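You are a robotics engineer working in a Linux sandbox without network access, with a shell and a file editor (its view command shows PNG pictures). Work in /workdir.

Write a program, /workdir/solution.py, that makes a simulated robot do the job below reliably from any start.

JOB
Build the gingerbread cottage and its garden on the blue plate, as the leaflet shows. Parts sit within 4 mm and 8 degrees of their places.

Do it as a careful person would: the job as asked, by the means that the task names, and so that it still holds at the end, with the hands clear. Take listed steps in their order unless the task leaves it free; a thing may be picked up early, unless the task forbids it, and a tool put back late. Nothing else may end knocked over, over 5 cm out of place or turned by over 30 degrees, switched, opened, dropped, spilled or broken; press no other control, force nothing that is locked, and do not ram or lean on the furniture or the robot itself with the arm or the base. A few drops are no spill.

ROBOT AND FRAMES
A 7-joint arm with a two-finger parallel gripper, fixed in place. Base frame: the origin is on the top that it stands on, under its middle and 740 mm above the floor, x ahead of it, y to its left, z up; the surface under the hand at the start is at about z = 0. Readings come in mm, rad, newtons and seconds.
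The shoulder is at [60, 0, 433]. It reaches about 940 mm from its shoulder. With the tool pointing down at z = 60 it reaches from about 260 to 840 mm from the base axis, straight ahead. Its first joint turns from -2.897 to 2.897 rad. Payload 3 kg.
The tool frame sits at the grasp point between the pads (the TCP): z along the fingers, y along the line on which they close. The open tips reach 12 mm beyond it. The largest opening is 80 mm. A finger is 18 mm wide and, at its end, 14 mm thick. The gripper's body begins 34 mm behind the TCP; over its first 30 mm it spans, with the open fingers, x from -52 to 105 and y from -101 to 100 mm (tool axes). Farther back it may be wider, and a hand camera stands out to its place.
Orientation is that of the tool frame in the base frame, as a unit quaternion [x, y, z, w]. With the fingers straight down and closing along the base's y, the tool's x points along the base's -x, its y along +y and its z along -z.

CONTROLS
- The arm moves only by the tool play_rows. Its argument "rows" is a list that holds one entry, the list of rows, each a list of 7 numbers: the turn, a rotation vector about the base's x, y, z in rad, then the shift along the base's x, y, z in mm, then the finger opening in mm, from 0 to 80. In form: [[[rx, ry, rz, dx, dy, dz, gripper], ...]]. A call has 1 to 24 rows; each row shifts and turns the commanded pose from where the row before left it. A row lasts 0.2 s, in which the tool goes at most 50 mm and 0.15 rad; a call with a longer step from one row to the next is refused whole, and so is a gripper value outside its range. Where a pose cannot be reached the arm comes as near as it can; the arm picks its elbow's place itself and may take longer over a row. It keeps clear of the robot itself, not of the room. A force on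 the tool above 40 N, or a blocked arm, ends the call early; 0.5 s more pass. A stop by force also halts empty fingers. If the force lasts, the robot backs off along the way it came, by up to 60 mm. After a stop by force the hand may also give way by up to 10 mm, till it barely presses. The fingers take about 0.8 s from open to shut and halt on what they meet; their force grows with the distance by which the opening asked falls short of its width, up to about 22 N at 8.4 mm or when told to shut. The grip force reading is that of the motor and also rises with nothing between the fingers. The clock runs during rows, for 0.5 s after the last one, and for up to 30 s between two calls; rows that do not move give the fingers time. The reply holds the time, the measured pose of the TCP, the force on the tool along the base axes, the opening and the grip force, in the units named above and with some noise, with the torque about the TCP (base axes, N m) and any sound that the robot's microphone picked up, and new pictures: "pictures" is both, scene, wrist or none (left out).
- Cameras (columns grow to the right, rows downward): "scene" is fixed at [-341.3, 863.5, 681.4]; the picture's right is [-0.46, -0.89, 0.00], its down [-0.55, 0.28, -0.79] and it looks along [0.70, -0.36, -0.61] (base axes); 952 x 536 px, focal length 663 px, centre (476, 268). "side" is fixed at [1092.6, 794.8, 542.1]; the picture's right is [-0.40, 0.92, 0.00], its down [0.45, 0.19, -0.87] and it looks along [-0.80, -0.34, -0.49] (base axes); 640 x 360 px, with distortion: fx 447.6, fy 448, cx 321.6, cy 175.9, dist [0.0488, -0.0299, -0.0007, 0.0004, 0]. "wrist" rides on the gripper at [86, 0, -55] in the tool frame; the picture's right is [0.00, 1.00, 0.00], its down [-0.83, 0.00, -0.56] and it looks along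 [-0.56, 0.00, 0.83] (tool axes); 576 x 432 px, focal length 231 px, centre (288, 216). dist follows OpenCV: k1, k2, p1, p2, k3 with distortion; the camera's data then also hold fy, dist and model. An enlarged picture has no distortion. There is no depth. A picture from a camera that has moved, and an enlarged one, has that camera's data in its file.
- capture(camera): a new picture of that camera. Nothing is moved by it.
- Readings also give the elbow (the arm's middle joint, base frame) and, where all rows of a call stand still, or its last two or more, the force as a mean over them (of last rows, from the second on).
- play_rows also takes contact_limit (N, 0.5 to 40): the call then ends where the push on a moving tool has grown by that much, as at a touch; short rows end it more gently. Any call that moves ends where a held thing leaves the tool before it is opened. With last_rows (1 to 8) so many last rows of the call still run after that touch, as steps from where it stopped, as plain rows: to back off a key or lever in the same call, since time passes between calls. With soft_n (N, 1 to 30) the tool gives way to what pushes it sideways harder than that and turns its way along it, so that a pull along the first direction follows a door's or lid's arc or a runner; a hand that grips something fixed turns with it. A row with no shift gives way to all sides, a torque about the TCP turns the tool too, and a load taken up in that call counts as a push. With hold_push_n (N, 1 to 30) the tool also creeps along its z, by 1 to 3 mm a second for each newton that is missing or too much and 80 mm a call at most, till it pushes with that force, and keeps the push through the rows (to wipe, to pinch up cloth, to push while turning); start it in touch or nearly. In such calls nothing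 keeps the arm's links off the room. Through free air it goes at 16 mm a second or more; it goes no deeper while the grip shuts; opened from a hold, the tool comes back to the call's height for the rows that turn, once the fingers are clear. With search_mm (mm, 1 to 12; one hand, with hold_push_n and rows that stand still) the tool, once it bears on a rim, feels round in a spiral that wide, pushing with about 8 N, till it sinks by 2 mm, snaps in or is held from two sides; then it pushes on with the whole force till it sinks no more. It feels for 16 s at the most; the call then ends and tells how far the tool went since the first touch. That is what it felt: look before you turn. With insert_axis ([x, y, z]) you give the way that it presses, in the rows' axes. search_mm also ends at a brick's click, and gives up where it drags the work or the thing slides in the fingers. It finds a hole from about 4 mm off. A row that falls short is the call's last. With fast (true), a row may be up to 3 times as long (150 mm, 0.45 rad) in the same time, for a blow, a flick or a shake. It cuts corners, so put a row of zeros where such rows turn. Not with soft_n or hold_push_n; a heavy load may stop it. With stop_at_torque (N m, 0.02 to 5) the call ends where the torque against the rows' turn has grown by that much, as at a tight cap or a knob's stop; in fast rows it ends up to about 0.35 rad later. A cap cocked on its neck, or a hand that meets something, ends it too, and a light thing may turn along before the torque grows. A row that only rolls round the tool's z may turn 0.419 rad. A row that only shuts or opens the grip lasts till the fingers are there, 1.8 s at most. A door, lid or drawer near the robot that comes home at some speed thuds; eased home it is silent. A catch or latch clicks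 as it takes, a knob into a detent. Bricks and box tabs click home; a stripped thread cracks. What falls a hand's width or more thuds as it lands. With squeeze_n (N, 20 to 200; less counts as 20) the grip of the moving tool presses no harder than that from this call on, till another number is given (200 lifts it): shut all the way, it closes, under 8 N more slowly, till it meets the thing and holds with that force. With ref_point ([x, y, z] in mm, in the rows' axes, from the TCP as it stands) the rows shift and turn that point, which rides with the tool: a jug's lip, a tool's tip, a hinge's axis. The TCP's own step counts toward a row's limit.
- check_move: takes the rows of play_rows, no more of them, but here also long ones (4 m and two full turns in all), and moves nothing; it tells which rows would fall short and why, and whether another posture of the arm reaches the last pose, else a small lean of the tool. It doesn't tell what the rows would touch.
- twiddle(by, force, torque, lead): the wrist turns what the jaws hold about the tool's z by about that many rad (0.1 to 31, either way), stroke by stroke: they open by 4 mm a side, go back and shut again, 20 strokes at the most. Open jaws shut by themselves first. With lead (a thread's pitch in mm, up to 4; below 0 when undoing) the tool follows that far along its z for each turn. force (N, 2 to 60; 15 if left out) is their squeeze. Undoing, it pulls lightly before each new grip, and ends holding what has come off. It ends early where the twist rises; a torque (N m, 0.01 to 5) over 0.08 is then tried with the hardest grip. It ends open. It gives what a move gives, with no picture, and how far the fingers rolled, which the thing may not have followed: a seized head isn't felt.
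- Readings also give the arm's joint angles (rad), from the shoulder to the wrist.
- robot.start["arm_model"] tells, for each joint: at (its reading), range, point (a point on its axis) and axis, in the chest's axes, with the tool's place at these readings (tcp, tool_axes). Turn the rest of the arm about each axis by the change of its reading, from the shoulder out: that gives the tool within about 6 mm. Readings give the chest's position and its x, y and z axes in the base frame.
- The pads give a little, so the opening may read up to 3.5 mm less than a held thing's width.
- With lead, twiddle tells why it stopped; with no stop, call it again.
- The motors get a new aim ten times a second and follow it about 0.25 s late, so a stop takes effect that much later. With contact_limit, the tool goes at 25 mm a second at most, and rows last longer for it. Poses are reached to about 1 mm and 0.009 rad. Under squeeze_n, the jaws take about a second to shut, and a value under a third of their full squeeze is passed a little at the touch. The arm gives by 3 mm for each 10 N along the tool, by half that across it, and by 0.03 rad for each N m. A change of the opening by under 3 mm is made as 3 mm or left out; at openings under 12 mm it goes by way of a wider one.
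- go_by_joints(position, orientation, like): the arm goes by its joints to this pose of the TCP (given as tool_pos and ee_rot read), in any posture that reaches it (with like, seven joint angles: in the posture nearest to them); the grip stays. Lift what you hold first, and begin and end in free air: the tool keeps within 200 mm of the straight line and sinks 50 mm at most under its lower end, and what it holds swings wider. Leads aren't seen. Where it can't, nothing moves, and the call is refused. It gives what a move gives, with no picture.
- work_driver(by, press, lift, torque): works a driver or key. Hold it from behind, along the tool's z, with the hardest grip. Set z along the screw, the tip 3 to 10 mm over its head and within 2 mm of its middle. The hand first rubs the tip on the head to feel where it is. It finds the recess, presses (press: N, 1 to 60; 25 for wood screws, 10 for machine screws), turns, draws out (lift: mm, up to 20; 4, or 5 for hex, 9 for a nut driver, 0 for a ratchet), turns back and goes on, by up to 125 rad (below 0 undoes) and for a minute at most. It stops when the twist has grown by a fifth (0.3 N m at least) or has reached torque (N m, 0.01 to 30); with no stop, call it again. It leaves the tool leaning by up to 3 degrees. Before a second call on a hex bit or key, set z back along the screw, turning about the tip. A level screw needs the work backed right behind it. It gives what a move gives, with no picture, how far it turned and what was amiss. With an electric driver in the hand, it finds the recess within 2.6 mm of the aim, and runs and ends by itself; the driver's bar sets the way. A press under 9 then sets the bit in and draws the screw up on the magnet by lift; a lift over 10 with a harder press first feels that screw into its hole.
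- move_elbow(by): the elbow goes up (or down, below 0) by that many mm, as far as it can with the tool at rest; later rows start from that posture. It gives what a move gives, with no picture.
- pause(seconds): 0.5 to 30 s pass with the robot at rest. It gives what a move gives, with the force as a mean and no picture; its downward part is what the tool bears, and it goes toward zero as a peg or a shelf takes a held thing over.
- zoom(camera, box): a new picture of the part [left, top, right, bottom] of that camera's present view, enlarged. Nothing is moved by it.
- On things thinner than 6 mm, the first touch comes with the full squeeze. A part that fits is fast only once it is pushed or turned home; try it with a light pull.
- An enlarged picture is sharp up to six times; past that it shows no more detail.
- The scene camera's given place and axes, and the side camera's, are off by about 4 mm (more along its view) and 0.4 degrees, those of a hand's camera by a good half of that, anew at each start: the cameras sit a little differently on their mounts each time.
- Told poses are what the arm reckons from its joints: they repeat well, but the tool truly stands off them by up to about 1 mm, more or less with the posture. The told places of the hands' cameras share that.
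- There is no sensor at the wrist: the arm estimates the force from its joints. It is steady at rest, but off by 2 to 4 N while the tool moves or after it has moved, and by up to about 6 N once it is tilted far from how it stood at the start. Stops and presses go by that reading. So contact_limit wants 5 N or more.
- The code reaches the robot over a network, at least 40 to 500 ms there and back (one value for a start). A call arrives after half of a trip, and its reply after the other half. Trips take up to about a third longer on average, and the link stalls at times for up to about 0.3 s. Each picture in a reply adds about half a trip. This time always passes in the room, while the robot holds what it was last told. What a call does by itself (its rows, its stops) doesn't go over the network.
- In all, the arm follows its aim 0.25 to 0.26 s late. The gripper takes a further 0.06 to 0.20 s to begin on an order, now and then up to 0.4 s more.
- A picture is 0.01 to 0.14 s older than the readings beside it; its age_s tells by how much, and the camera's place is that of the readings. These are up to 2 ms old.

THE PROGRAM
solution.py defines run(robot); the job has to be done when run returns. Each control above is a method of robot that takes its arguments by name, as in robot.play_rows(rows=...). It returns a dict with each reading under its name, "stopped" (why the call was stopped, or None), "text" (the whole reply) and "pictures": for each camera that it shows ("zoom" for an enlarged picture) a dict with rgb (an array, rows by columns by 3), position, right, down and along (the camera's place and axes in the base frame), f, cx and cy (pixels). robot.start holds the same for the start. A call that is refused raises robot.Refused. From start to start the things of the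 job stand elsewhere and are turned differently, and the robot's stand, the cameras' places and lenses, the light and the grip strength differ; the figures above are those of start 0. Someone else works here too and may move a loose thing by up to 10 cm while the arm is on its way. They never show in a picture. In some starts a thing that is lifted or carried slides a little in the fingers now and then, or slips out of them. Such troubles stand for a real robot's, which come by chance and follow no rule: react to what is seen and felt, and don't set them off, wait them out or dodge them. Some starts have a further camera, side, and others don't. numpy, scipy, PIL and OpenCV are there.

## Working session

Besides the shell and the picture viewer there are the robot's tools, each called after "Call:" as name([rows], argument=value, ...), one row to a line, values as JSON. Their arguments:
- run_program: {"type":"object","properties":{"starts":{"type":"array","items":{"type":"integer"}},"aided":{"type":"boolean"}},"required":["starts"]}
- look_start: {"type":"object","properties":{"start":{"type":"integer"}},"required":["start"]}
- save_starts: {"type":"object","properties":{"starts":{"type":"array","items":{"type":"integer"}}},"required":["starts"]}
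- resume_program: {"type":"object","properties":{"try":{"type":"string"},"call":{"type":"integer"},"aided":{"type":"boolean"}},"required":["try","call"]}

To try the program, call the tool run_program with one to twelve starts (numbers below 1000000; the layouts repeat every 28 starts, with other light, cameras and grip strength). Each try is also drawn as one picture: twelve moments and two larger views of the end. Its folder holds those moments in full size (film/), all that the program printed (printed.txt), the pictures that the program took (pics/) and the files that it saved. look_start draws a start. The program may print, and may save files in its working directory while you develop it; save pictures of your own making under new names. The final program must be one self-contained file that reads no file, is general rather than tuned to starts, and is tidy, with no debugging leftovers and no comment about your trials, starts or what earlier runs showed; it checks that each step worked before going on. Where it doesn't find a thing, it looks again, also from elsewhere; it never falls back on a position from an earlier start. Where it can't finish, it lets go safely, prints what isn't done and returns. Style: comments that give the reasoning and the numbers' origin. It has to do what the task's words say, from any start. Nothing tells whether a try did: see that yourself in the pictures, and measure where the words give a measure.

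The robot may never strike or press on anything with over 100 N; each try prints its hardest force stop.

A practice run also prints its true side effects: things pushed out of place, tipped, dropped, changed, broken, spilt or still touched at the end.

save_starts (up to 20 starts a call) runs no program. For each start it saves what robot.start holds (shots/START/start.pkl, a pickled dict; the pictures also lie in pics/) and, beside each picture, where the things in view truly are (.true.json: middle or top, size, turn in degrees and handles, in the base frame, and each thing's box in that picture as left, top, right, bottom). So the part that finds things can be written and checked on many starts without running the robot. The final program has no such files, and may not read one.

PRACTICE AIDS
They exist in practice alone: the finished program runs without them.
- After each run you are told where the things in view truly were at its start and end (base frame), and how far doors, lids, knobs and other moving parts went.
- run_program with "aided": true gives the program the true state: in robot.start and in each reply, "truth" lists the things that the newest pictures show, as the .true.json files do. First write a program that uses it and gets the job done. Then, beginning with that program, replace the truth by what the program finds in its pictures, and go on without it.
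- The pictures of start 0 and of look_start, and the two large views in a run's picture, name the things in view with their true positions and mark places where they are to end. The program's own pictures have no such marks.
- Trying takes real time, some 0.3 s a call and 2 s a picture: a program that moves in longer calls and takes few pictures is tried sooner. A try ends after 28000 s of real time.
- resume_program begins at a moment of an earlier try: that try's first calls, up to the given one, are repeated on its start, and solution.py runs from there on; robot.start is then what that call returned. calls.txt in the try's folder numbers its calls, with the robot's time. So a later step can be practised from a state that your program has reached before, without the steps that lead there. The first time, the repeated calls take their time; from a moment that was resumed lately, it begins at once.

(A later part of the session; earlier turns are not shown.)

```bash
cd /workdir; cat src/p5*.py; cat dev/harness.py
```

```text
# ---------------------------------------------------------------------------------------------
# The leaflet's steps.

class Step:
    """A part's seat on its base, and ways there. A way ends with the entry and the release."""

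    def __init__(self, kind, seat, ways, base="plate"):
        self.kind, self.seat, self.ways, self.base = kind, seat, ways, base


def lowered(kind, seat, depth=12, drop=0, base="plate"):
    """Straight down, from 5 over a slot or peg of this depth. The part may drop the last bit."""
    ways = [[shift(0, 0, z) @ seat for z in (depth + 5, end)] for end in sorted({0, drop})]
    return Step(kind, seat, ways, base)


def wall_step(x):
    # A wall has 0.7 to spare at each gable. Turned by 25 degrees it has 2.6, so it goes turned
    # past the gables' slopes, which are 79 high there, and is squared up between them.
    seat = shift(x, HOUSE_Y, 0) @ turn("z", 90)
    stages = ((90, 25), (55, 25), (50, 0), (17, 0), (0, 0))
    return Step("wall", seat, [[shift(0, 0, z) @ seat @ turn("z", yaw) for z, yaw in stages]])


def roof_step(yaw):
    # With a panel held by its faces, the hand would hit the house at the roof's full lean. So
    # the panel is set into the eaves' stops 15 degrees steeper, which puts its inner corner
    # 8 sin 15 = 2.1 up the slope, and the opening fingers lay it down.
    slope = (shift(0, HOUSE_Y, 0) @ turn("z", yaw) @ shift(0, -EAVE[0], EAVE[1])
             @ turn("x", -ROOF_LEAN))
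    releases = [slope @ shift(0, 0, up) @ turn("x", steeper) @ shift(0, -4, 0)
                for up, steeper in ((1.5, 0), (2.1, 15))]
    return Step("roof panel", slope @ shift(0, -4, 0),
                [[shift(0, 0, 15) @ release, release] for release in releases])


def door_step():
    # The roof and the ridge hang over the door's slot, so the door comes in from the front.
    seat = shift(*DOOR_AT, 0)
    return Step("door", seat, [[shift(0, y, z) @ seat for y, z in ((-35, 20), (0, 17), (0, 0))]])


STEPS = ([lowered("gable", shift(0, y, 0)) for y in GABLE_Y]
         + [wall_step(x) for x in (-WALL_X, WALL_X)]
         + [roof_step(yaw) for yaw in (-90, 90)]
         + [lowered("ridge", shift(0, HOUSE_Y, NOTCH_Z) @ turn("z", 90))]
         + [lowered("gumdrop", shift(k * RIDGE_PEG_PITCH, 0, RIDGE_HEIGHT), 9, base="ridge")
            for k in (1, 0, -1)]
         + [lowered("chimney", shift(*CHIMNEY_AT, 0)), door_step()]
         + [lowered("tree", shift(*at, 0)) for at in TREES_AT]
         + [lowered("post", shift(*at, 0), drop=4) for at in POSTS_AT]
         + [lowered("stem", shift(*PEG_AT, 0), 32, drop=15),
            lowered("cap", shift(*PEG_AT, STEM_HEIGHT), 10)])

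# A part that cannot go to its seat in one move is stood on the mat and taken anew: upright if
# that can be done, else turned by so many degrees about its y, onto a side or an end.
SIDES = {"gable": (73.3,), "wall": (90,), "ridge": (90,)}


def spins(kind):
    """The turns that leave a part looking the same."""
    return [turn("z", yaw) for yaw in range(0, 360, PERIODS[kind] or 10)]


def misfit(kind, pose):
    """How far a part at this pose is from one at the origin, in mm and in degrees."""
    middle, period = SHAPES[kind].middle, PERIODS[kind]
    tilt = np.degrees(np.arccos(np.clip(pose[2, 2], -1, 1)))
    yaw = (heading(pose[:, 0]) + period / 2) % period - period / 2 if period else 0
    return norm(apply(pose, middle) - middle), np.hypot(tilt, yaw)


# ---------------------------------------------------------------------------------------------
# The ways to hold the parts.

class Grip(NamedTuple):
    width: float
    pose: np.ndarray  # of the tool in the part's frame
    cost: float


def grips(width, pads, leans, yaws=(0,), cost=0.0):
    """Grips from above a frame that has the pads' middle, where their grooves cross, as origin.

    The fingers close along its yawed y and lean about that; a positive lean raises the camera.
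    """
    return [Grip(width, pads @ turn("z", yaw) @ DOWN @ turn("y", lean) @ shift(0, 0, -3),
                 cost + abs(lean) / 40) for yaw in yaws for lean in leans]


def lying(width, x, z, thickness=8, slant=0):
    """Grips on a part that lies on its face or side; the fingers close along its slanted x.

    The finger tips stay 1.5 over the ground, and the hand leans as far as it can down there,
    so that it can still keep off the ground when the part stands.
    """
    pads = shift(x, min(0, thickness / 2 - 11.8), z) @ turn("y", slant) @ turn("x", 90)
    return grips(width, pads, (0, -24, 36), (90, 270), cost=3)


# The first grips of each kind take it as deep as the hand has room, so that it may slide a bit.
GRIPS = {
    "gable": (grips(8, shift(0, 0, 78), (0, 20, -20))
              + grips(8, shift(31, 0, 72), [36], cost=2)
              + grips(8, shift(31, 0, 72), [-36], [180], cost=2)
              + lying(7.4, 69.8, 70.4, slant=40) + lying(7.4, -69.8, 70.4, slant=-40)),  # stops
    "wall": (grips(8, shift(0, 0, 52), [-10]) + grips(8, shift(0, 0, 59), (0, -20, 20), cost=1)
             + grips(8, shift(27, 0, 55), [45], cost=2)
             + grips(8, shift(27, 0, 55), [-45], [180], cost=2)
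             + lying(76.6, 0, 52) + lying(66, 0, 33, slant=90)),
    "roof panel": (grips(8, shift(0, 0, 46), (0, 20, -20))
                   + grips(8, shift(0, 0, 52), (0, 20, -20), cost=1) + lying(58, 0, 29, slant=90)),
    "ridge": (grips(12, shift(0, 0, 23), [0]) + grips(12, shift(0, 0, 13), (-24, 36), cost=3)
              + lying(20, 18, 10, 18, slant=90) + lying(20, -18, 10, 18, slant=90)),
    "gumdrop": grips(17.1, shift(0, 0, 11), [0]) + lying(17.1, 0, 8, 18),
    "chimney": grips(19.45, shift(0, 0, 103), (0, 20, -20)) + lying(19.45, 0, 75, 22),
    "door": grips(30, shift(0, 3.5, 37), (46, 50, 55), [90]) + lying(30, 0, 37),
    "tree": grips(8, shift(0, 0, 59), (0, -20, 20)) + lying(36, 0, 43) + lying(24, 0, 63),
    "post": grips(12, shift(0, 0, 33), (-15, 45, -45)) + lying(12, 0, 35, 12),
    "stem": grips(19.45, shift(0, 0, 12.5), (35, 45)) + lying(19.45, 0, 17, 20),
    "cap": grips(35.1, shift(0, 0, 12), (0, -15, 35, 45)) + lying(35.1, 0, 8, 36),
}
FIRM = ("gable", "wall", "roof panel", "post")  # these bear the jaws' 20 N; the rest are pinched
HOVER = 60  # this far back from a grasp, the wrist camera has the part in its middle


def wide(grip):
    """The opening with which the fingers go down beside a part."""
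    return min(80, grip.width + 14)


def slack(kind, grip):
    """The opening with which the fingers let a part go."""
    return min(80, grip.width + {"roof panel": 16, "ridge": 6, "chimney": 12}.get(kind, 8))


class Room:
    """The things that the arm and its load have to keep clear of."""

    def __init__(self, arm, bodies, floor):
        self.arm, self.floor, self.points = arm, floor, cloud(bodies)
        self.tree, self.relief = KDTree(self.points[::10]), Relief(bodies, floor, 16)

    def gap(self, tool, opening):
        """The least gap between the arm and the things or the floor, counted up to 8."""
        spine = np.vstack([np.linspace(*self.arm.joints(tool), 8), apply(tool, (0, 0, -WRIST_BACK))])
        tips = apply(tool, box((-5, 5), (-opening / 2 - 14, opening / 2 + 14), [12]))
        gap = min(8, self.tree.query(spine)[0].min() - 60, spine[:, 2].min() - self.floor - 60,
                  apply(tool, HAND.corners)[:, 2].min() - self.floor,
                  tips[:, 2].min() - self.floor + 3)  # a tip may all but touch the mat
        if gap < 0:
            return gap
        local = apply(inv(tool), self.points[(np.abs(self.points - tool[:3, 3]) < 220).all(1)])
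        body = local[(local[:, 2] < -27) & (np.abs(local[:, :2]) < 116).all(1)]
        local[:, 1] = np.abs(local[:, 1]) - opening / 2
        finger = local[(np.abs(local - (0, 13, -12)) < (19, 21, 33)).all(1)]
        return min(HAND.distances(body).min(initial=gap), FINGER.distances(finger).min(initial=gap))

    def cost(self, tools, opening):
        """Rates tool poses: about 1 where a margin gets thin, and infinite where it is gone."""
        if max(tool[2, 2] for tool in tools) > -0.25:  # leaning by over 75 degrees
            return np.inf
        postures = np.abs([self.arm.posture(tool) for tool in tools])
        fold, (stretch, roll) = postures[:, 0].min(), postures.max(0)
        if fold < FULL_FOLD or stretch > FULL_STRETCH - 1 or roll > FULL_ROLL - 8:
            return np.inf
        gap = 8
        for tool in tools:
            gap = min(gap, self.gap(tool, opening))
            if gap < -1:  # the measurements' own error
                return np.inf
        return (((8 - gap) / 5) ** 4 + np.exp((stretch - FULL_STRETCH + 20) / 20)
                + np.exp((FULL_FOLD + 40 - fold) / 25) + np.exp((roll - FULL_ROLL + 25) / 12))

    def grasps(self, part, grip):
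        """Pairs of a cost and a tool pose in the part's frame, for taking it with this grip."""
        rated = [(self.cost([part.pose @ grasp @ shift(0, 0, -back) for back in (0, 25, HOVER)],
                            wide(grip)), grasp)
                 for grasp in (spin @ grip.pose for spin in spins(part.kind))]
        return [pair for pair in rated if pair[0] < np.inf]

    def routes(self, step, base, grasp, opening):
        """Pairs of a cost and a way on the base, for a part that has the tool at this grasp."""
        rated = []
        for (number, way), spin in itertools.product(enumerate(step.ways), spins(step.kind)):
            route = [pose @ spin for pose in way]
            tools = [base @ pose @ grasp for pose in (*route[::-1], shift(0, 0, 30) @ route[0])]
            rated.append((self.cost(tools, opening) + number, route))
        return [pair for pair in rated if pair[0] < np.inf]

    def over(self, tools, load):
        """The poses, raised till the hand and the load's points pass 20 over all that is near."""
        points = np.vstack([HAND.edge[::4], box((-9, 9), np.linspace(-55, 55, 8), [12]), load])
        needed = []
        for tool in tools:
            placed = apply(tool, points)
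            needed.append(tool[2, 3] + max(0, 20 + (self.relief.under(placed) - placed[:, 2]).max()))
        # The way rises early, sinks late, and has no dips.
        needed = maximum_filter1d(needed, 3)
        heights = np.minimum(np.maximum.accumulate(needed), np.maximum.accumulate(needed[::-1])[::-1])
        return [at_height(tool, height) for tool, height in zip(tools, heights)]

# ======================= development harness (not part of the final program) =================
import pickle,base64,time,traceback,os,sys
np.set_printoptions(suppress=True,linewidth=220,precision=1)
LOGF=open('log.txt','w'); T0=time.time(); CALLS=[0]; ROB=[None]; REC=[]
def L(*a): print('%3d %4.0f'%(CALLS[0],ROB[0].clock if ROB[0] else 0),*a,file=LOGF,flush=True)
class Rob:
    def __init__(s,r): s.r=r; s.start=r.start; s.Refused=r.Refused; s.clock=r.start['clock']; s.last=r.start; s.truth=r.start.get('truth'); s.b=None; s.truths=[]
    def __getattr__(s,n):
        def f(**k):
            CALLS[0]+=1; o=getattr(s.r,n)(**k)
            if 'clock' in o: s.clock=o['clock']; s.last=o
            if 'truth' in o and n=='zoom': s.truth=o['truth']; s.truths=s.truths[-2:]+[o['truth']]
            if n=='zoom': REC.append({k:v for k,v in o['pictures']['zoom'].items()})
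            if o.get('stopped'): L('STOP',n,o['stopped'][:150].replace('the force on the tool changed by as much as was asked','touch').split('; the commanded')[0],o.get('wrist_force'),o.get('tool_pos'),o.get('width'),o.get('grasp_force'))
            extra=[x for x in o['text'].split('\n') if x.split(':')[0] not in('clock','tool_pos','ee_rot','wrist_force','ft_torque','width','grasp_force','joint angles','elbow','chest position','chest axes',"joints allow a turn about the tool's z of",'truth')]
            extra=[x[:200] for x in extra if not x.startswith(('mean force','stopped'))]
            if extra and n=='play_rows': L('TEXT',extra)
            if n=='move_elbow': L('ELBOW',k)
            if n=='check_move' and 'would fall short' in o['text']: L('CHECK',o['text'][:160])
            return o
        return f
def err(part,n=3):
    """true middle minus the estimate"""
    c=apply(part.pose,part.shape.middle); T=[t for tr in ROB[0].truths[-n:] if tr for t in (tr['things'] if isinstance(tr,dict) else tr) if part.kind in t['name']]
    if not T: return ''
    t=min(T,key=lambda t:norm(t['centre']-c)); e=t['centre']-c
    return 'ERR%s %s tilt %s/%.0f'%('!' if norm(e)>3 else '',e.round(),t['tilt'],np.degrees(np.arccos(min(1,part.pose[2,2]))))
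def overlay(v,bodies,blockers):
    im=v.rgb[...,::-1].clip(0,255).astype(np.uint8).copy()
    for b in bodies:
        o=Outline(v,b,blockers)
        if len(o.chosen):
            for p in v.project(apply(b.pose,b.shape.edge[o.chosen]))[0]: cv2.circle(im,(int(p[0]),int(p[1])),1,(0,255,0),-1)
    return cv2.resize(im,(int(im.shape[1]*432/im.shape[0]),432),interpolation=cv2.INTER_AREA)
VIEWS=[]
_look=Arm.look
def look(s,*a,**k):
    v=_look(s,*a,**k); VIEWS.append(v); del VIEWS[:-4]; return v
Arm.look=look
def save(tag,views,bodies,blockers): cv2.imwrite('v%04d_%s.jpg'%(CALLS[0],tag.replace(' ','')),np.hstack([overlay(v,bodies,blockers) for v in views]),[1,85])
def record(st,tag,**k): pickle.dump(dict(st=st,tag=tag,truths=ROB[0].truths,pics=[dict(p,rgb=cv2.imencode('.jpg',p['rgb'],[1,97])[1]) for p in REC],**k),open('m%04d.pkl'%CALLS[0],'wb'))
_ml=Builder.measure_loose
def ml(s,part):
    st=state(s,s.loose.index(part)); del REC[:]; p=part.chain[0].value
    r=_ml(s,part); record(st,'loose'); l=part.chain[0]; L(' loose %.2f'%r,twist(inv(p)@l.value)[[0,1,2,5]],err(part,1)); save('loose_'+part.kind,VIEWS[-1:],[part],s.things); return r
Builder.measure_loose=ml
_ms=Builder.measure_site
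def ms(s,goal,part=None):
    st=state(s,0); del REC[:]
    r=_ms(s,goal,part); record(st,'built' if part else 'held',goal=(goal.kind,goal.seat,goal.base)); pl=s.plate.chain[0]; b=part or s.load.part(VIEWS[-2].tool); l=b.chain[-1] if part else s.load.slide
    L(' built' if part else ' held ','%.2f %.2f'%(s.site_match,r),'plate',twist(inv(pl.guess)@pl.value)[[0,1,2,5]],'sl',twist(VIEWS[-1].slack.value)[:2],'part',twist(inv(goal.seat)@l.value) if part else twist(l.value),err(b))
    save(('built_' if part else 'held_')+goal.kind,VIEWS[-2:],[b,s.plate],s.things+[b]); return r
Builder.measure_site=ms
_grip=Arm.grip
PIN=[]
def grip_(s,o,**k):
    f=ROB[0].last['wrist_force']; p=s.pose; _grip(s,o,**k)
    if PIN: PIN.append('%.1f/%.1f'%(s.width,s.force) if s.force>0.3 else '%.1f'%s.width)
    else: L(' grip',o,'->',s.width,ROB[0].last['grasp_force'],'force',f,ROB[0].last['wrist_force'],'moved',twist(inv(p)@s.pose)[:3])
Arm.grip=grip_
_pinch=Arm.pinch
def pinch_(s,w):
    PIN.append(' pinch'); _pinch(s,w); L(PIN[0],len(PIN)-1,*PIN[1:][-4:]); del PIN[:]
Arm.pinch=pinch_
_move=Arm.move
def move_(s,*w,**k):
    r=_move(s,*w,**k); w=w[-1]; e=twist(inv(w)@s.pose)
    if ('contact_limit' in k and k['speed']<4) or norm(e[:3])>2: L(' move',k,'err',(s.pose-w)[:3,3],e[3:],'w',s.width,s.force)
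    return r
Arm.move=move_
_seek=Table.seek
def seek(s,views,centre,half,anyhow):
    st=state(s,0); old=s.things; t=time.time(); _seek(s,views,centre,half,anyhow); new=[p for p in s.things if p not in old]
    L(' seek',len(new),'missing',[k for k in GRIPS if s.missing(k)],'%.0fs'%(time.time()-t),*([(p.kind,(inv(s.plate.pose)@p.pose)[:3,3].round().tolist(),err(p)) for p in new] if len(new)<5 else []))
    ims=[overlay(v,s.things[2:],s.things) for v in views]; ims=[cv2.resize(i,(448,336),interpolation=cv2.INTER_AREA) for i in ims]; ims+=[ims[0]*0]*(-len(ims)%3)
    cv2.imwrite('v%04d_seek.jpg'%CALLS[0],np.vstack([np.hstack(ims[i:i+3]) for i in range(0,len(ims),3)]),[1,85])
    pickle.dump(dict(st=st,truths=ROB[0].truths,centre=centre,half=half,anyhow=anyhow,views=[dict(rgb=cv2.imencode('.jpg',v.rgb.round().astype(np.uint8),[1,97])[1],f=v.f,c=v.centre,tool=v.tool.value,cam='wrist' if v.tool in v.camera else 'scene',width=s.arm.width) for v in views]),open('s%04d.pkl'%CALLS[0],'wb'))
Table.seek=seek
_rev=Table.review
def rev(s,views):
    old=s.things; _rev(s,views); L(' review dropped',[p.kind for p in old if p not in s.things])
Table.review=rev
_cal=Table.calibrate
def cal(s):
    P=s.plate.pose; q=_cal(s); L('cal %.2f'%q,twist(inv(P)@s.plate.pose),twist(inv(MOUNT)@s.arm.mount.value),s.plate.pose[:3,3]); return q
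Table.calibrate=cal
def rep(s,step,trouble): L('TROUBLE',step.kind,str(trouble)[:60],(inv(s.plate.pose)@s.arm.pose)[:3,3]); print('T',STEPS.index(step),str(trouble)[:28],end='; '); snap(s)
Builder.report=rep
_ch=Builder.choose
def ch(s,step):
    t=time.time(); r=part,grip,grasp,goal,route=_ch(s,step)
    L(' plan g%d'%[g is grip for g in GRIPS[part.kind]].index(True),'seat' if goal is step else ('REST',twist(goal.seat).round().tolist()),'%.1fs'%(time.time()-t)); return r
Builder.choose=ch
_carry=Builder.carry
def carry(s,end):
    n=len(s.built)
    if DROPS.get(n):
        frac,up=DROPS[n].pop(0); arm=s.arm; P=s.room().over([arm.pose]+arm.path(arm.pose,end,20),apply(inv(s.load.grasp),SHAPES[s.load.kind].edge)); P=P[:max(1,int(frac*len(P)))]
        s.go(*P,shift(0,0,up)@P[-1],speed=25); o=arm.opening; L('FORCED DROP',(inv(s.plate.pose)@s.load.part(Pose(arm.pose)).pose)[:3,3])
        arm.opening=min(80,s.load.grip.width+5); d=unit(end[:3,3]-arm.pose[:3,3])*(1,1,0)*15; arm.play([[0,0,0,*map(float,d),arm.opening]]*3); arm.play([[0.]*6+[arm.opening]]*3); arm.force=0
        raise Trouble('forced drop')
    _carry(s,end)
Builder.carry=carry
def snap(b):
    for c in('wrist','scene'): b.arm.look(c,apply(b.arm.pose,box((-80,80),(-80,80),(-20,150))))
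    save('trouble',VIEWS[-2:],[],[])
def dump(b,n): pickle.dump(state(b,n),open('state%02d.pkl'%n,'wb'))
def state(b,n):
    return dict(pose=b.arm.pose,elbow=b.arm.elbow,width=b.arm.width,load=b.load and (b.load.kind,tuple(b.load.grip),b.load.slide.value,b.load.slide.guess),n=n,calls=CALLS[0],mount=b.arm.mount.value,scene=b.arm.scene.value,off=b.arm.told_offset,opening=b.arm.opening,lenses={k:dict(v,rgb=v['rgb'].shape) for k,v in b.arm.lenses.items()},shoulder=b.arm.shoulder,
        plate=b.plate.pose,plate0=b.plate.chain[0].guess,loose=[(p.kind,p.pose) for p in b.loose],built=[(STEPS.index(s),p.chain[-1].value) for s,p in b.built.items()])
def run(robot):
    r=ROB[0]=Rob(robot)
    if STATE:
        st=pickle.loads(base64.b64decode(STATE)); CALLS[0]=st['calls']; first=st['n']
        r.start=dict(r.start,pictures={k:dict(v,rgb=np.zeros(v['rgb'],np.uint8)) for k,v in st['lenses'].items()},arm_model=dict(point=[0,st['shoulder']]))
        r.start['chest position']=np.zeros(3)
        if 'tool_pos' not in r.start: r.start.update(robot.pause(seconds=0.5),pictures=r.start['pictures']); r.start['chest position']=np.zeros(3); CALLS[0]+=1
        r.last=r.start
        b=r.b=Builder(r); b.arm.mount=Pose(st['mount']); b.arm.scene=Pose(st['scene'],(4,4,8,.4,.4,.4)); b.arm.told_offset=st['off']; b.arm.opening=st['opening']
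        b.plate.chain[0].value=st['plate0']; b.plate.chain[0].loosen(1,1,.5,.05,.05,.3); b.loose=[loose_part(k,p) for k,p in st['loose']]
        for k,p in st['built']: b.built[STEPS[k]]=Part(STEPS[k].kind,*b.base(STEPS[k]).chain,Pose(p))
    else:
        first=0; b=r.b=Builder(r); b.find_plate(); b.survey_mat()
    n=0
    try:
        for n in range(first,LAST):
            k=STEPS[n].kind; have=[p.kind for p in b.built.values()]
            if (k in('roof panel','ridge') and have.count('gable')<2) or (k=='gumdrop' and 'ridge' not in have) or (k=='cap' and 'stem' not in have): continue
            dump(b,n); L('STEP',n,k,'real %.0f'%(time.time()-T0))
            try: b.do(STEPS[n])
            except Trouble as e:
                L('FAILED',e); print('FAILED',n,str(e)[:30],end='; ')
                if b.load: raise
        b.go(b.raised(b.arm.pose))
    except Trouble as e:
        L('FAILED',e); print('FAILED',n,e); snap(b)
    except Exception: L('CRASH',traceback.format_exc()); print('CRASH',n)
    L('END real %.0f'%(time.time()-T0),'built',len(b.built)); print('built',len(b.built))
```

```bash
cd /workdir; cat src/p6*.py
```

```text
# ---------------------------------------------------------------------------------------------
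# Keeping track of the things on the table.

MAT_TOP = 8            # over the table, which the task puts at about z = 0
MAT_HALF = (470, 250)  # the area about the plate in which parts are sought: the mat and more
LEAFLET_TOP = 285      # the leaflet stands behind the mat, and only the high views pass it
SEATED = (3.2, 6.5)    # the task's 4 mm and 8 degrees, less the error of measuring them


class Trouble(Exception):
    """Something did not go as it should."""


def loose_part(kind, pose):
    """A part whose first link has level axes, so that its height and tilt can be held fast."""
    if not PERIODS[kind] and pose[2, 2] < 0.9:  # a round part is spun till its x is level
        pose = pose @ turn("z", heading(pose[2]) + 90)
    level = shift(*apply(pose, SHAPES[kind].middle))
    return Part(kind, Pose(level), Pose(inv(level) @ pose))


class Table:
    """Knows where the plate and the parts are, and moves the arm among them."""

    def __init__(self, robot):
        self.arm = Arm(robot)
        self.stand, self.plate = Body(STAND), Part("plate", Pose(np.eye(4)))
        self.loose, self.built = [], {}  # built parts are kept under their steps

    @property
    def things(self):
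        return [self.stand, self.plate, *self.loose, *self.built.values()]

    @property
    def floor(self):
        return self.plate.pose[2, 3] - PLATE_THICKNESS

    def base(self, step):
        return next((part for part in self.built.values() if part.kind == step.base), self.plate)

    def room(self, without=None):
        bodies = [thing for thing in self.things if thing is not without]
        return Room(self.arm, bodies + [Body(LEAFLET, *self.plate.chain)], self.floor)

    def missing(self, kind):
        needed = 2 if kind == "rack" else sum(step.kind == kind for step in STEPS)
        return needed - sum(part.kind == kind for part in self.things[2:])

    def raised(self, pose):
        """This pose, or one over it at which the hand passes over any part."""
        points = apply(pose, np.vstack([HAND.corners, box((-9, 9), (-55, 55), [12])]))
        return shift(0, 0, max(0, self.plate.pose[2, 3] + TALLEST + 15 - points[:, 2].min())) @ pose

    def go(self, *waypoints, **options):
        arm = self.arm
        if arm.away(waypoints[-1]) > 0.3 and arm.move(*waypoints, **options):
            raise Trouble(arm.stopped)
        if arm.away(waypoints[-1]) > 4:
            raise Trouble("the arm fell short")

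    def find_plate(self):
        """Seeks the plate from high up, all round the robot, and confirms it from over it."""
        arm = self.arm
        self.go(at_height(arm.pose, max(arm.pose[2, 3], LEAFLET_TOP + 95)))
        first, places = arm.pose, grid(np.eye(4), (900, 900), search_step("plate"))
        for swing in (0, 35, -35, -90, 90):
            if swing:
                arm.move(shift(*arm.shoulder) @ turn("z", swing) @ shift(*-arm.shoulder) @ first)
            survey = Survey([arm.look("scene"), arm.look("wrist")], MAT_TOP, [self.stand])
            for rough in survey.standing("plate", places, 0, 2):
                middle, corners = rough[:3, 3], apply(rough, PLATE.corners)
                above = viewpoint(middle, arm.bearing(middle) - 60, LEAFLET_TOP + 115)
                if not arm.reaches(above) or arm.move(above):
                    continue
                scene = arm.look("scene", corners, 40)
                survey = Survey([arm.look("wrist", corners, 50)], MAT_TOP, [])
                for plate in survey.find("plate", 1, rough, (60, 60)):
                    self.plate.chain[0].value = plate.pose
                    if self.calibrate() > 0.6:
                        sights = [(scene, self.plate)]
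                        hunt(sights, arm.scene, 25)
                        adjust(sights, [arm.scene], (5, 4, 3, 2, 2, 1.5, 1, 1))
                        return
        raise Trouble("the plate was not found")

    def calibrate(self):
        """Fits the plate and the wrist camera to views from several sides and of the fingers."""
        arm, plate = self.arm, self.plate
        middle, corners = plate.pose[:3, 3], apply(plate.pose, PLATE.corners)
        views = []
        for yaw, *station in [(-60, 230, 0.5, 0), (-60, 200, -0.1, 25), (30, 200, 0.1, 0),
                              (120, 230, 0.9, -20), (170, 230, 0.2, 0)]:
            arm.move(viewpoint(middle, arm.bearing(middle) + yaw, *station))
            views.append(arm.look("wrist", corners, 0))
        sights = [(view, plate) for view in views]
        links = [plate.chain[0].loosen(5, 5, 3, 0.1, 0.1, 2), arm.mount]
        links += [view.tool.loosen(0.3, 0.3, 0.3, 0.02, 0.02, 0.02) for view in views]
        adjust(sights, links, (5, 5, 4, 3, 2, 2))
        # The plate alone cannot tell how far along the tool the camera sits; the fingers can.
        fingers = []
        for opening, sides in ((80, [(40, 55), (-55, -40)]), (30, [(-30, 30)])):
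            arm.grip(opening)
            for side in sides:
                view = arm.look("wrist", apply(arm.pose, box((-9, 9), side, (-8, 12))), 6)
                fingers += [(view, finger) for finger in view.fingers]
        spread, arm.mount.spread = arm.mount.spread, np.array([1.0, 2, 3, 0, 0, 0])
        hunt(fingers, arm.mount, 5)
        adjust(fingers, [arm.mount], (1.5, 1, 1))
        arm.mount.spread = spread
        match = adjust(sights + fingers, links, (3, 2, 1.5, 1, 1, 0.7))
        # From now on the plate may seem to move only by the arm's own error.
        plate.chain[0].loosen(1, 1, 0.5, 0.05, 0.05, 0.3)
        return match

    def views_of(self, centre, half_size, yaws):
        """Views of an area from the wrist at these yaws off the arm's bearing, and the scene's."""
        arm, middle, views = self.arm, centre[:3, 3], []
        area = apply(centre, box(*np.outer(half_size, (-1, 1)), (0, 40)))
        self.go(self.raised(arm.pose))
        for yaw in yaws:
            poses = [viewpoint(middle, arm.bearing(middle) + yaw, 320, slant)
                     for slant in (0.45, 0.1, 0.8)]
            pose = next((pose for pose in poses if arm.reaches(pose)), None)
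            if pose is not None and not arm.move(pose):
                views.append(arm.look("wrist", area, 0))
        return views + [arm.look("scene", area, 30)]

    def file(self, kind, pose):
        """Notes a measured part as built if it sits in an open seat, and else as loose."""
        for step in STEPS:
            base = self.base(step)
            if step.kind == kind and step not in self.built and base.kind == step.base:
                on_base = inv(base.pose) @ pose
                if np.less(misfit(kind, inv(step.seat) @ on_base), SEATED).all():
                    self.built[step] = Part(kind, *base.chain, Pose(on_base))
                    return
        self.loose.append(loose_part(kind, pose))

    def forget(self, part):
        self.loose = [other for other in self.loose if other is not part]
        self.built = {step: other for step, other in self.built.items() if other is not part}

    def review(self, views):
        """Measures the known parts that the views show well, and drops those that have gone."""
        for part in self.things[2:]:
            sights = [(view, part) for view in views[:-1]]
            if len(outlines(sights, self.things)) > 1 and not support(outlines(sights, self.things)) > 0.5:
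                self.forget(part)

    def seek(self, views, centre, half_size, anyhow):
        """Adds the missing parts that the views show, large ones first, and then the racks."""
        survey = Survey(views, self.floor, self.things)
        for kind in sorted(GRIPS, key=lambda kind: -SHAPES[kind].radius) + ["rack"]:
            if self.missing(kind):
                for part in survey.find(kind, self.missing(kind), centre, half_size,
                                        anyhow and kind != "rack"):
                    self.file(kind, part.pose)

    def survey_mat(self, swing=0, anyhow=False):
        """Looks at the mat's left, middle and right, each from three sides."""
        views, yaws = [], [swing + yaw for yaw in (60, 0, -60)]
        for x in (-280, 0, 280):
            views += self.views_of(self.plate.pose @ shift(x, -25, 0), (150, 165), yaws)
            yaws.reverse()
        self.seek(views, self.plate.pose, MAT_HALF, anyhow)
        # The parts stand far apart and at several heights, which fixes the scene camera well.
        sights = [(view, thing) for view in views for thing in self.things[1:]
                  if self.arm.scene in view.camera]
        adjust(sights, [self.arm.scene], (3, 2, 1.5, 1, 1), self.things)

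    def survey_spot(self, place):
        """Looks again where something has gone wrong."""
        centre = shift(*place[:2], self.floor)
        views = self.views_of(centre, (130, 130), (-50, 10, 70))
        self.review(views)
        self.seek(views, centre, (150, 150), anyhow=True)


# ---------------------------------------------------------------------------------------------
# Building.

class Load:
    """A held part: its grip, and its slide in the fingers since the grasp."""

    def __init__(self, kind, grip, slide):
        self.kind, self.grip = kind, grip
        self.slide = Pose(slide, (2, 0.3, 2, 1, 3, 1))  # the pads leave it free in their plane

    def part(self, tool):
        return Part(self.kind, tool, self.slide, Pose(inv(self.grip.pose)))

    @property
    def grasp(self):
        """The tool's pose in the part's frame."""
        return self.grip.pose @ inv(self.slide.value)


class Builder(Table):
    def __init__(self, robot):
        super().__init__(robot)
        self.load = None
        self.trail = []   # the poses by which the hand came down among the things
        self.spot = None  # where the last thing was done

    def holds(self):
        return self.arm.force > 0.5 and self.arm.width > self.load.grip.width - 3.5

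    def go(self, *waypoints, **options):
        for _ in range(4):
            try:
                return super().go(*waypoints, **options)
            except Trouble as trouble:
                # A light grip can be taken for a lost one, and then the move goes on.
                if not ("left the tool" in str(trouble) and self.load and self.holds()):
                    raise
                waypoints = waypoints[np.argmin([self.arm.away(pose) for pose in waypoints]):]
        raise Trouble("the grip is unsure")

    def go_in(self, pose, speed):
        """Goes on among the things, ready to stop at a touch."""
        self.trail.append(self.arm.pose)
        self.go(pose, speed=speed, contact_limit=10)

    def go_back(self):
        while self.trail:
            self.arm.move(self.trail.pop(), speed=15)

    # -- Choosing -------------------------------------------------------------------------------

    def rests(self, kind, tilt, room):
        """Steps that stand a part on a free spot of the mat, turned by tilt about its y."""
        shape, random = SHAPES[kind], np.random.default_rng(len(self.built))
        turned = turn("y", tilt) @ shift(*-shape.middle)
        turned = shift(0, 0, -PLATE_THICKNESS - apply(turned, shape.corners)[:, 2].min()) @ turned
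        for x, y, yaw in random.uniform((-390, -165, 0), (390, 135, 360), (400, 3)):
            rest = shift(x, y, 0) @ turn("z", yaw) @ turned
            if room.relief.under(apply(self.plate.pose @ rest, shape.edge)).max() <= self.floor:
                yield Step(kind, rest, [[shift(0, 0, 15) @ rest, rest]])

    def plans(self, part, goal, room, grasps):
        """The ways to take the part to the goal, best first, as grip, grasp and route."""
        rated, base = [], self.base(goal).pose
        for grip, picks in grasps:
            routes = room.routes(goal, base, grip.pose, slack(part.kind, grip)) if picks else []
            for (pick_cost, grasp), (route_cost, route) in itertools.product(picks, routes):
                # All else being equal, a short turn is better.
                spin = abs(wrap(heading((part.pose @ grasp)[:, 1])
                                - heading((base @ route[0] @ grip.pose)[:, 1])))
                rated.append((grip.cost + pick_cost + route_cost + spin / 300, grip, grasp, route))
        return [plan[1:] for plan in sorted(rated, key=lambda plan: plan[0])]

    def goals(self, part, step, room):
        """Where the part could go from here: its seat, or else rests that bring it nearer."""
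        yield step
        for tilt in (0, *SIDES.get(part.kind, ())):
            for rest in itertools.islice(self.rests(part.kind, tilt, room), 60):
                yield rest

    def choose(self, step):
        """A part, a goal and a plan that the robot confirms it can carry out."""
        arm, parts = self.arm, [part for part in self.loose if part.kind == step.kind]
        # One that has fallen on the plate comes first, and else the one nearest to the robot.
        parts.sort(key=lambda part: norm((part.pose[:3, 3] - arm.shoulder)[:2])
                   * (np.abs((inv(self.plate.pose) @ part.pose)[:2, 3]) > PLATE_HALF).any())
        for part in parts:
            room = self.room(without=part)
            grasps = [(grip, room.grasps(part, grip)) for grip in GRIPS[part.kind]]
            for goal in self.goals(part, step, room):
                plans = self.plans(part, goal, room, grasps)
                for grip, grasp, route in plans[:4] + plans[4::len(plans) // 10 + 1]:
                    pick = part.pose @ grasp
                    hover = pick @ shift(0, 0, -HOVER)
                    tools = [self.base(goal).pose @ pose @ grip.pose for pose in route]
                    high = [shift(0, 0, 90) @ tool for tool in (pick, tools[0])]
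                    if arm.reaches(self.raised(hover), hover, pick, *high, tools[0], tools[-1]):
                        return part, grip, grasp, goal, route
        raise Trouble("none can be reached" if parts else "none was found")

    # -- Picking and placing --------------------------------------------------------------------

    def measure_loose(self, part):
        """Measures a loose part from where the hand is. Returns how well it matched."""
        view = self.arm.look("wrist", apply(part.pose, part.shape.corners), 14)
        spin = 3 * bool(PERIODS[part.kind] or part.pose[2, 2] < 0.9)
        link = part.chain[0].loosen(4, 4, 0.4, 0.2, 0.2, spin)
        return measure([view], part, link, (8, 8, 0, 0, 0, 2 * spin), self.things)

    def pick(self, part, grip, grasp):
        arm, self.spot = self.arm, part.pose[:3, 3]
        arm.opening = wide(grip)
        self.go(self.raised(arm.pose))
        self.go(self.raised(part.pose @ grasp @ shift(0, 0, -HOVER)))
        arm.raise_elbow()
        self.trail.append(arm.pose)
        self.go(part.pose @ grasp @ shift(0, 0, -HOVER))
        # The part is measured at each stage, as it can be moved till the last moment.
        for back, speed in ((25, 15), (0, 5), (None, 0)):
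            if not self.measure_loose(part) > 0.5:
                self.forget(part)
                raise Trouble("it is not where it was")
            if speed:
                self.go_in(part.pose @ grasp @ shift(0, 0, -back), speed)
        # The pads centre and square the part; what is left is a slide in their plane.
        slide = twist(inv(arm.pose) @ part.pose @ grasp) * (bool(PERIODS[part.kind]), 0, 1, 0, 1, 0)
        if part.kind in FIRM:
            arm.grip(0, squeeze=20)
        else:
            arm.pinch(grip.width)
        if arm.force < 1 or not grip.width - 3.5 < arm.width < grip.width + 3:
            arm.grip(wide(grip))
            raise Trouble("the fingers did not close on it")
        self.forget(part)
        self.load, self.trail = Load(part.kind, grip, untwist(slide)), []
        self.go(shift(0, 0, 20) @ arm.pose, speed=10)

    def measure_site(self, goal, part=None):
        """Measures the goal's base, and the given or else the held part. Returns its match."""
        arm, base = self.arm, self.base(goal)
        corners = apply((part or self.load.part(Pose(arm.pose))).pose, SHAPES[goal.kind].corners)
        site = np.vstack([corners, apply(base.pose @ goal.seat, box((-30, 30), (-30, 30), [0]))])
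        wide_view, close = arm.look("wrist", site, 25), arm.look("wrist", corners, 10)
        scene = arm.look("scene", site, 20)
        body = part or self.load.part(close.tool)
        links = [self.plate.chain[0], scene.slack.loosen(1.5, 1.5, 0, 0, 0, 0)]
        if base is not self.plate:
            links.append(base.chain[-1].loosen(0.5, 0.5, 0.3, 0.3, 0.2, 0.3))
        sights = [(view, thing) for view in (wide_view, scene) for thing in {self.plate, base}]
        self.site_match = adjust(sights, links, blockers=self.things + [body])
        scene.slack.loosen(*np.hypot(scene.slack.doubt[:2], 0.7), 0, 0, 0, 0)
        if part:
            spin = min(PERIODS[part.kind], 2)
            return measure([close, scene], part, part.chain[-1].loosen(1.5, 1.5, 1.5, 2, 2, spin),
                           (5, 5, 8, 8, 8, 3 * spin), self.things)
        return measure([close, scene], body, self.load.slide, (12, 0, 22, 0, 20, 0), self.things)

    def carry(self, end):
        """Takes the load to over a tool pose, low enough that a slip would do it little harm."""
        arm, load = self.arm, self.load
        points = apply(inv(load.grasp), SHAPES[load.kind].edge)
        self.go(*self.room().over([arm.pose] + arm.path(arm.pose, end, 20), points), speed=25)

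    def place(self, goal, route):
        """Takes the held part along the route, lets it go and measures where it is."""
        arm, load, base = self.arm, self.load, self.base(goal)
        self.carry(base.pose @ route[0] @ load.grasp)
        self.spot = (base.pose @ goal.seat)[:3, 3]
        for pose in route[:-1]:
            self.measure_site(goal)
            self.go_in(base.pose @ pose @ load.grasp, speed=10)
        self.measure_site(goal)
        entry, release = (base.pose @ pose @ load.grasp for pose in route[-2:])
        if norm((entry - arm.pose)[:2, 3]) > 1.5:
            self.go(entry)
        self.trail.append(entry)
        firm = load.kind in FIRM
        touched = arm.move(shift(0, 0, -2 * firm) @ release, speed=2.5, contact_limit=10)
        short = arm.pose[2, 3] - release[2, 3]
        if firm and not touched and short > -1:  # unload the arm, or it would spring down
            arm.play([[0, 0, 0, 0, 0, float(short + 1.5), arm.opening]])
        self.measure_site(goal)
        pose = load.part(Pose(arm.pose)).pose
        if not self.holds() or (pose - base.pose @ route[-1])[2, 3] > 3.5:
            raise Trouble("it did not go in")
        self.let_go()
        self.go(arm.pose @ shift(0, 0, -45), speed=12)
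        part = Part(load.kind, *base.chain, Pose(goal.seat))
        if self.measure_site(goal, part) < 0.5:
            raise Trouble("it is not where it was put")
        self.file(part.kind, part.pose)

    def let_go(self):
        self.arm.grip(slack(self.load.kind, self.load.grip))
        self.load, self.trail = None, []

    def put_aside(self):
        """Stands the held part on the mat, so that it can be taken anew."""
        load, room = self.load, self.room()
        for tilt in (0, *SIDES.get(load.kind, ()), 90):
            for rest in self.rests(load.kind, tilt, room):
                for _, route in room.routes(rest, self.plate.pose, load.grasp, slack(load.kind, load.grip)):
                    tools = [self.plate.pose @ pose @ load.grasp for pose in route]
                    if self.arm.reaches(shift(0, 0, 90) @ tools[0], tools[-1]):
                        return self.place(rest, route)
        raise Trouble("there is no room for it")

    def advance(self, step):
        """Takes one part to the step's seat, or to a rest from which that can be done."""
        part, grip, grasp, goal, route = self.choose(step)
        self.pick(part, grip, grasp)
        for _ in range(3):
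            try:
                return self.place(goal, route)
            except Trouble as trouble:
                if not (self.load and self.holds()):
                    raise
                self.report(step, trouble)
                self.go_back()
        self.put_aside()

    def recover(self, step):
        """Frees the hand, and looks for whatever is no longer where it was thought to be."""
        arm = self.arm
        if self.load and self.holds():
            self.go_back()
            return self.put_aside()
        if self.load:
            self.spot, trail = arm.pose[:3, 3], self.trail
            self.let_go()
            self.trail = trail
        self.go_back()
        if self.spot is not None:
            self.survey_spot(self.spot)
        self.spot = None
        if self.missing(step.kind):
            self.survey_mat(25, anyhow=True)

    def report(self, step, trouble):
        print(f"{step.kind}: {trouble}"[:70])

    def do(self, step):
        for _ in range(8):
            if step in self.built:
                return
            try:
                self.advance(step)
            except Trouble as trouble:
                self.report(step, trouble)
                self.recover(step)
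        raise Trouble("gave up")
```

```bash
cd /workdir; cat dev/teval.py dev/rec.py dev/jumps.py dev/show.py dev/ed.py dev/lg.sh; ls runs | tail -20
```

```text
from rec import *
from multiprocessing import Pool
import collections,re
def truth_of(d,part):
    c=apply(part.pose,part.shape.middle); T=[t for tr in d['truths'][-len(d['pics']):] if tr for t in (tr['things'] if isinstance(tr,dict) else tr) if part.kind in t['name']]
    if not T: return None
    t=min(T,key=lambda t:norm(t['centre']-c))
    return t if norm(t['centre']-c)<45 else None
def replay(f,reset=True):
    d=pickle.load(open(f,'rb')); b=builder(d['st']); V=views_of(d,b.arm); q=list(V); b.arm.look=lambda *a,**k:q.pop(0)
    if d['tag']=='loose':
        part=b.loose[d['st']['n']]; p0=part.pose; m=b.measure_loose(part)
    else:
        k,seat,base=d['goal']; goal=Step(k,seat,[],base)
        if d['tag']=='held':
            if reset: b.load.slide.value=b.load.slide.guess=np.eye(4)
            p0=b.load.part(V[1].tool).pose; m=b.measure_site(goal); part=b.load.part(V[1].tool)
        else:
            part=Part(k,*b.base(goal).chain,Pose(seat)); p0=part.pose; m=b.measure_site(goal,part)
    return d,b,V,part,p0,m
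def job(f):
    t0=time.time(); DBG[:]=[]; d,b,V,part,p0,m=replay(f); t=truth_of(d,part); mid=part.shape.middle
    tilt=lambda p:np.degrees(np.arccos(min(1,p[2,2])))
    r=dict(dbg=list(DBG),f=f[8:-4],tag=d['tag'],kind=part.kind,m=m,t=time.time()-t0,move=norm(apply(part.pose,mid)-apply(p0,mid)),turn=norm(twist(inv(p0)@part.pose)[3:]),site=getattr(b,'site_match',0),tw=twist(b.load.slide.value) if d['tag']=='held' else twist(inv(p0)@part.pose))
    if t: r.update(e=t['centre']-apply(part.pose,mid),e0=t['centre']-apply(p0,mid),et=t['tilt']-tilt(part.pose),et0=t['tilt']-tilt(p0))
    return r
if __name__=='__main__':
    tags=sys.argv[1].split(','); kinds=sys.argv[3].split(',') if len(sys.argv)>3 else None
    F=[]
    for f in sorted(glob.glob('../runs/'+sys.argv[2]+'/v*_*.jpg')):
        g=re.match(r'(.*)/v(\d+)_(\w+?)_(\w+)',f)
        if g and g[3] in tags and (not kinds or g[4] in kinds): F.append(f'{g[1]}/m{g[2]}.pkl')
    with Pool(2) as p: R=p.map(job,F,4)
    pickle.dump(R,open('eval.pkl','wb'))
    for tag in tags:
        for k in GRIPS:
            A=[r for r in R if r['tag']==tag and r['kind']==k]
            if not A: continue
            Q=[r for r in A if 'e' not in r or (norm(r['e0'])<2.5 and abs(r['et0'])<3)]; S=[r for r in A if not any(r is q for q in Q)]
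            pc=lambda v:'%.1f/%.1f'%(np.median(v),np.max(v)) if len(v) else '-'
            print('%-5s %-7s n%3d match %.2f/%.2f move %s turn %s'%(tag,k[:7],len(Q),np.nanmedian([r['m'] for r in Q]),np.nanmin([r['m'] for r in Q]),pc([r['move'] for r in Q]),pc([r['turn'] for r in Q])),
                  'mean',np.mean([r['tw'] for r in Q],0)[[0,2,4]].round(1),'| slid n%d err %s tilt %s'%(len(S),pc([norm(r['e']) for r in S]),pc([abs(r['et']) for r in S])) if S else '')
    print('t %.1f'%np.mean([r['t'] for r in R]),'bad:',[(r['f'][4:].replace('start','s').replace('/m',':'),round(float(r['move']))) for r in R if (norm(r['e'])>3.2 or abs(r['et'])>4 if 'e' in r else r['move']>3)][:30])
from logs import *
import time
def builder(st):
    b=Builder.__new__(Builder); b.arm=Arm.__new__(Arm); a=b.arm
    a.mount=Pose(st['mount']); a.scene=Pose(st['scene'],(4,4,8,.4,.4,.4)); a.shoulder=st['shoulder']; a.told_offset=st['off']; a.pose=st['pose']; a.width=st['width']; a.opening=st['opening']; a.aim=None
    a.lenses={k:dict(v,rgb=np.zeros(v['rgb'],np.uint8)) for k,v in st['lenses'].items()}
    a.elbow=st.get('elbow',a.joints(a.pose)[0]); a.reaches=lambda *w:True
    b.stand=Body(STAND); b.plate=Part('plate',Pose(st['plate0'],(1,1,.5,.05,.05,.3))); b.plate.chain[0].value=st['plate']; b.loose=[loose_part(k,p) for k,p in st['loose']]; b.built={}
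    for k,p in st['built']: b.built[STEPS[k]]=Part(STEPS[k].kind,*b.base(STEPS[k]).chain,Pose(p))
    b.load=None
    if st['load']: k,g,v,gu=st['load']; b.load=Load(k,Grip(*g[:3]),gu); b.load.slide.value=v
    return b
def views_of(d,a):
    V=[]
    for p in d['pics']:
        p=dict(p,rgb=cv2.imdecode(p['rgb'],1)); wrist=p['rgb'].shape[1]/p['rgb'].shape[0]<1.5
        if wrist: a.pose=shift(*-a.told_offset)@camera_pose(p)@inv(MOUNT)
        tool=Pose(a.pose); V.append(View(p,[tool,a.mount] if wrist else [a.scene],tool,a.width,a.limbs())); V[-1].raw=p['rgb']
    return V
def rec(run,n):
    d=pickle.load(open(f'/workdir/runs/{run}/m{n:04d}.pkl','rb')); b=builder(d['st']); return d,b,views_of(d,b.arm)
def sheet(ims,n=3,size=(448,336),f='a.jpg'):
    ims=[cv2.resize(i,size,interpolation=cv2.INTER_AREA) for i in ims]; ims+=[ims[0]*0]*(-len(ims)%n)
    cv2.imwrite(f,np.vstack([np.hstack(ims[i:i+n]) for i in range(0,len(ims),n)]),[1,88])
import pickle,numpy as np,sys
from numpy.linalg import norm
np.set_printoptions(suppress=True,linewidth=200,precision=0)
R=pickle.load(open('eval.pkl','rb'))
for r in R:
    if r['dbg'] and norm(r['dbg'][2])>4 and (r['dbg'][1][0]>r['dbg'][0][0]+.5 or 'e0' in r and norm(r['e0'])>4):
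        (a,b),(c,d),t=r['dbg']; print(r['f'][4:].replace('start','s').replace('/m',':'),r['kind'][:4],'near %.1f %.2f far %.1f %.2f'%(a,b,c,d),t[[0,2,4]],'e0 %.0f/%.0f e %.0f/%.0f'%(norm(r['e0']),r['et0'],norm(r['e']),r['et']) if 'e' in r else '')
from teval import *
def marks(v,part,blockers,k=2,size=440):
    o=Outline(v,part,blockers); im=v.raw[...,::-1].copy(); c=v.project(apply(part.pose,part.shape.corners))[0]
    lo=np.maximum(c.min(0)-15,0).astype(int); hi=np.minimum(c.max(0)+15,v.size).astype(int); k=size/(hi-lo).max()
    im=cv2.resize(im[lo[1]:hi[1],lo[0]:hi[0]],None,fx=k,fy=k,interpolation=cv2.INTER_CUBIC)
    if len(o.chosen)>=5:
        w,h=tally([o])
        for p,g in zip((v.project(o.points)[0]-lo)*k,h): cv2.circle(im,(int(p[0]*16),int(p[1]*16)),18,(0,255,0) if g>.2 else (255,0,255),-1,cv2.LINE_AA,4)
    return np.pad(im[:size,:size],((0,size-min(size,im.shape[0])),(0,size-min(size,im.shape[1])),(0,0)))
if __name__=='__main__':
    ims=[]
    for a in sys.argv[1:]:
        s,n,w=a.split(':'); run=s if '_' in s else '031_s'+s; d,b,V,part,p0,m=replay('../runs/%s/m%04d.pkl'%(run.replace('_s','_start'),int(n))); print(a,'%.2f'%m,twist(inv(p0)@part.pose))
        for c in w: ims.append(marks(V[{'w':min(1,len(V)-1),'s':-1}[c]],part,b.things))
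    ims+=[ims[0]*0]*(-len(ims)%3); cv2.imwrite('a.jpg',np.vstack([np.hstack(ims[i:i+3]) for i in range(0,len(ims),3)]),[1,90])
def sub(f,a,b):
    s=open(f).read(); assert s.count(a)==1,(f,a,s.count(a)); open(f,'w').write(s.replace(a,b))
def between(f,a,b,new):
    s=open(f).read(); i=s.index(a); j=s.index(b,i) if b else len(s); open(f,'w').write(s[:i]+new+s[j:])
P1,P2,P3,P4,P5,P6=['/workdir/src/'+n for n in('p1_shapes.py','p2_fit.py','p3_arm.py','p4_find.py','p5_plan.py','p6_build.py')]
#!/bin/bash
# lg.sh run from to
sed -n "/$2/,/${3:-END}/p" runs/$1/log.txt | grep -v 'loose 0.[89]\|loose 1.0' | sed 's/plate \[[^]]*\] //; s/{[^}]*} //; s/ force \[.*//; s/  */ /g; s/stopped in row/row/; s/; the commanded.*//' | cut -c1-${4:-130}
025_start6
026_start0
026_start1
026_start3
026_start6
027_start0
028_start1
028_start6
029_start2
029_start3
029_start4
029_start5
030_start1
030_start3
030_start5
030_start6
031_start1
031_start25
031_start3
031_start6
```

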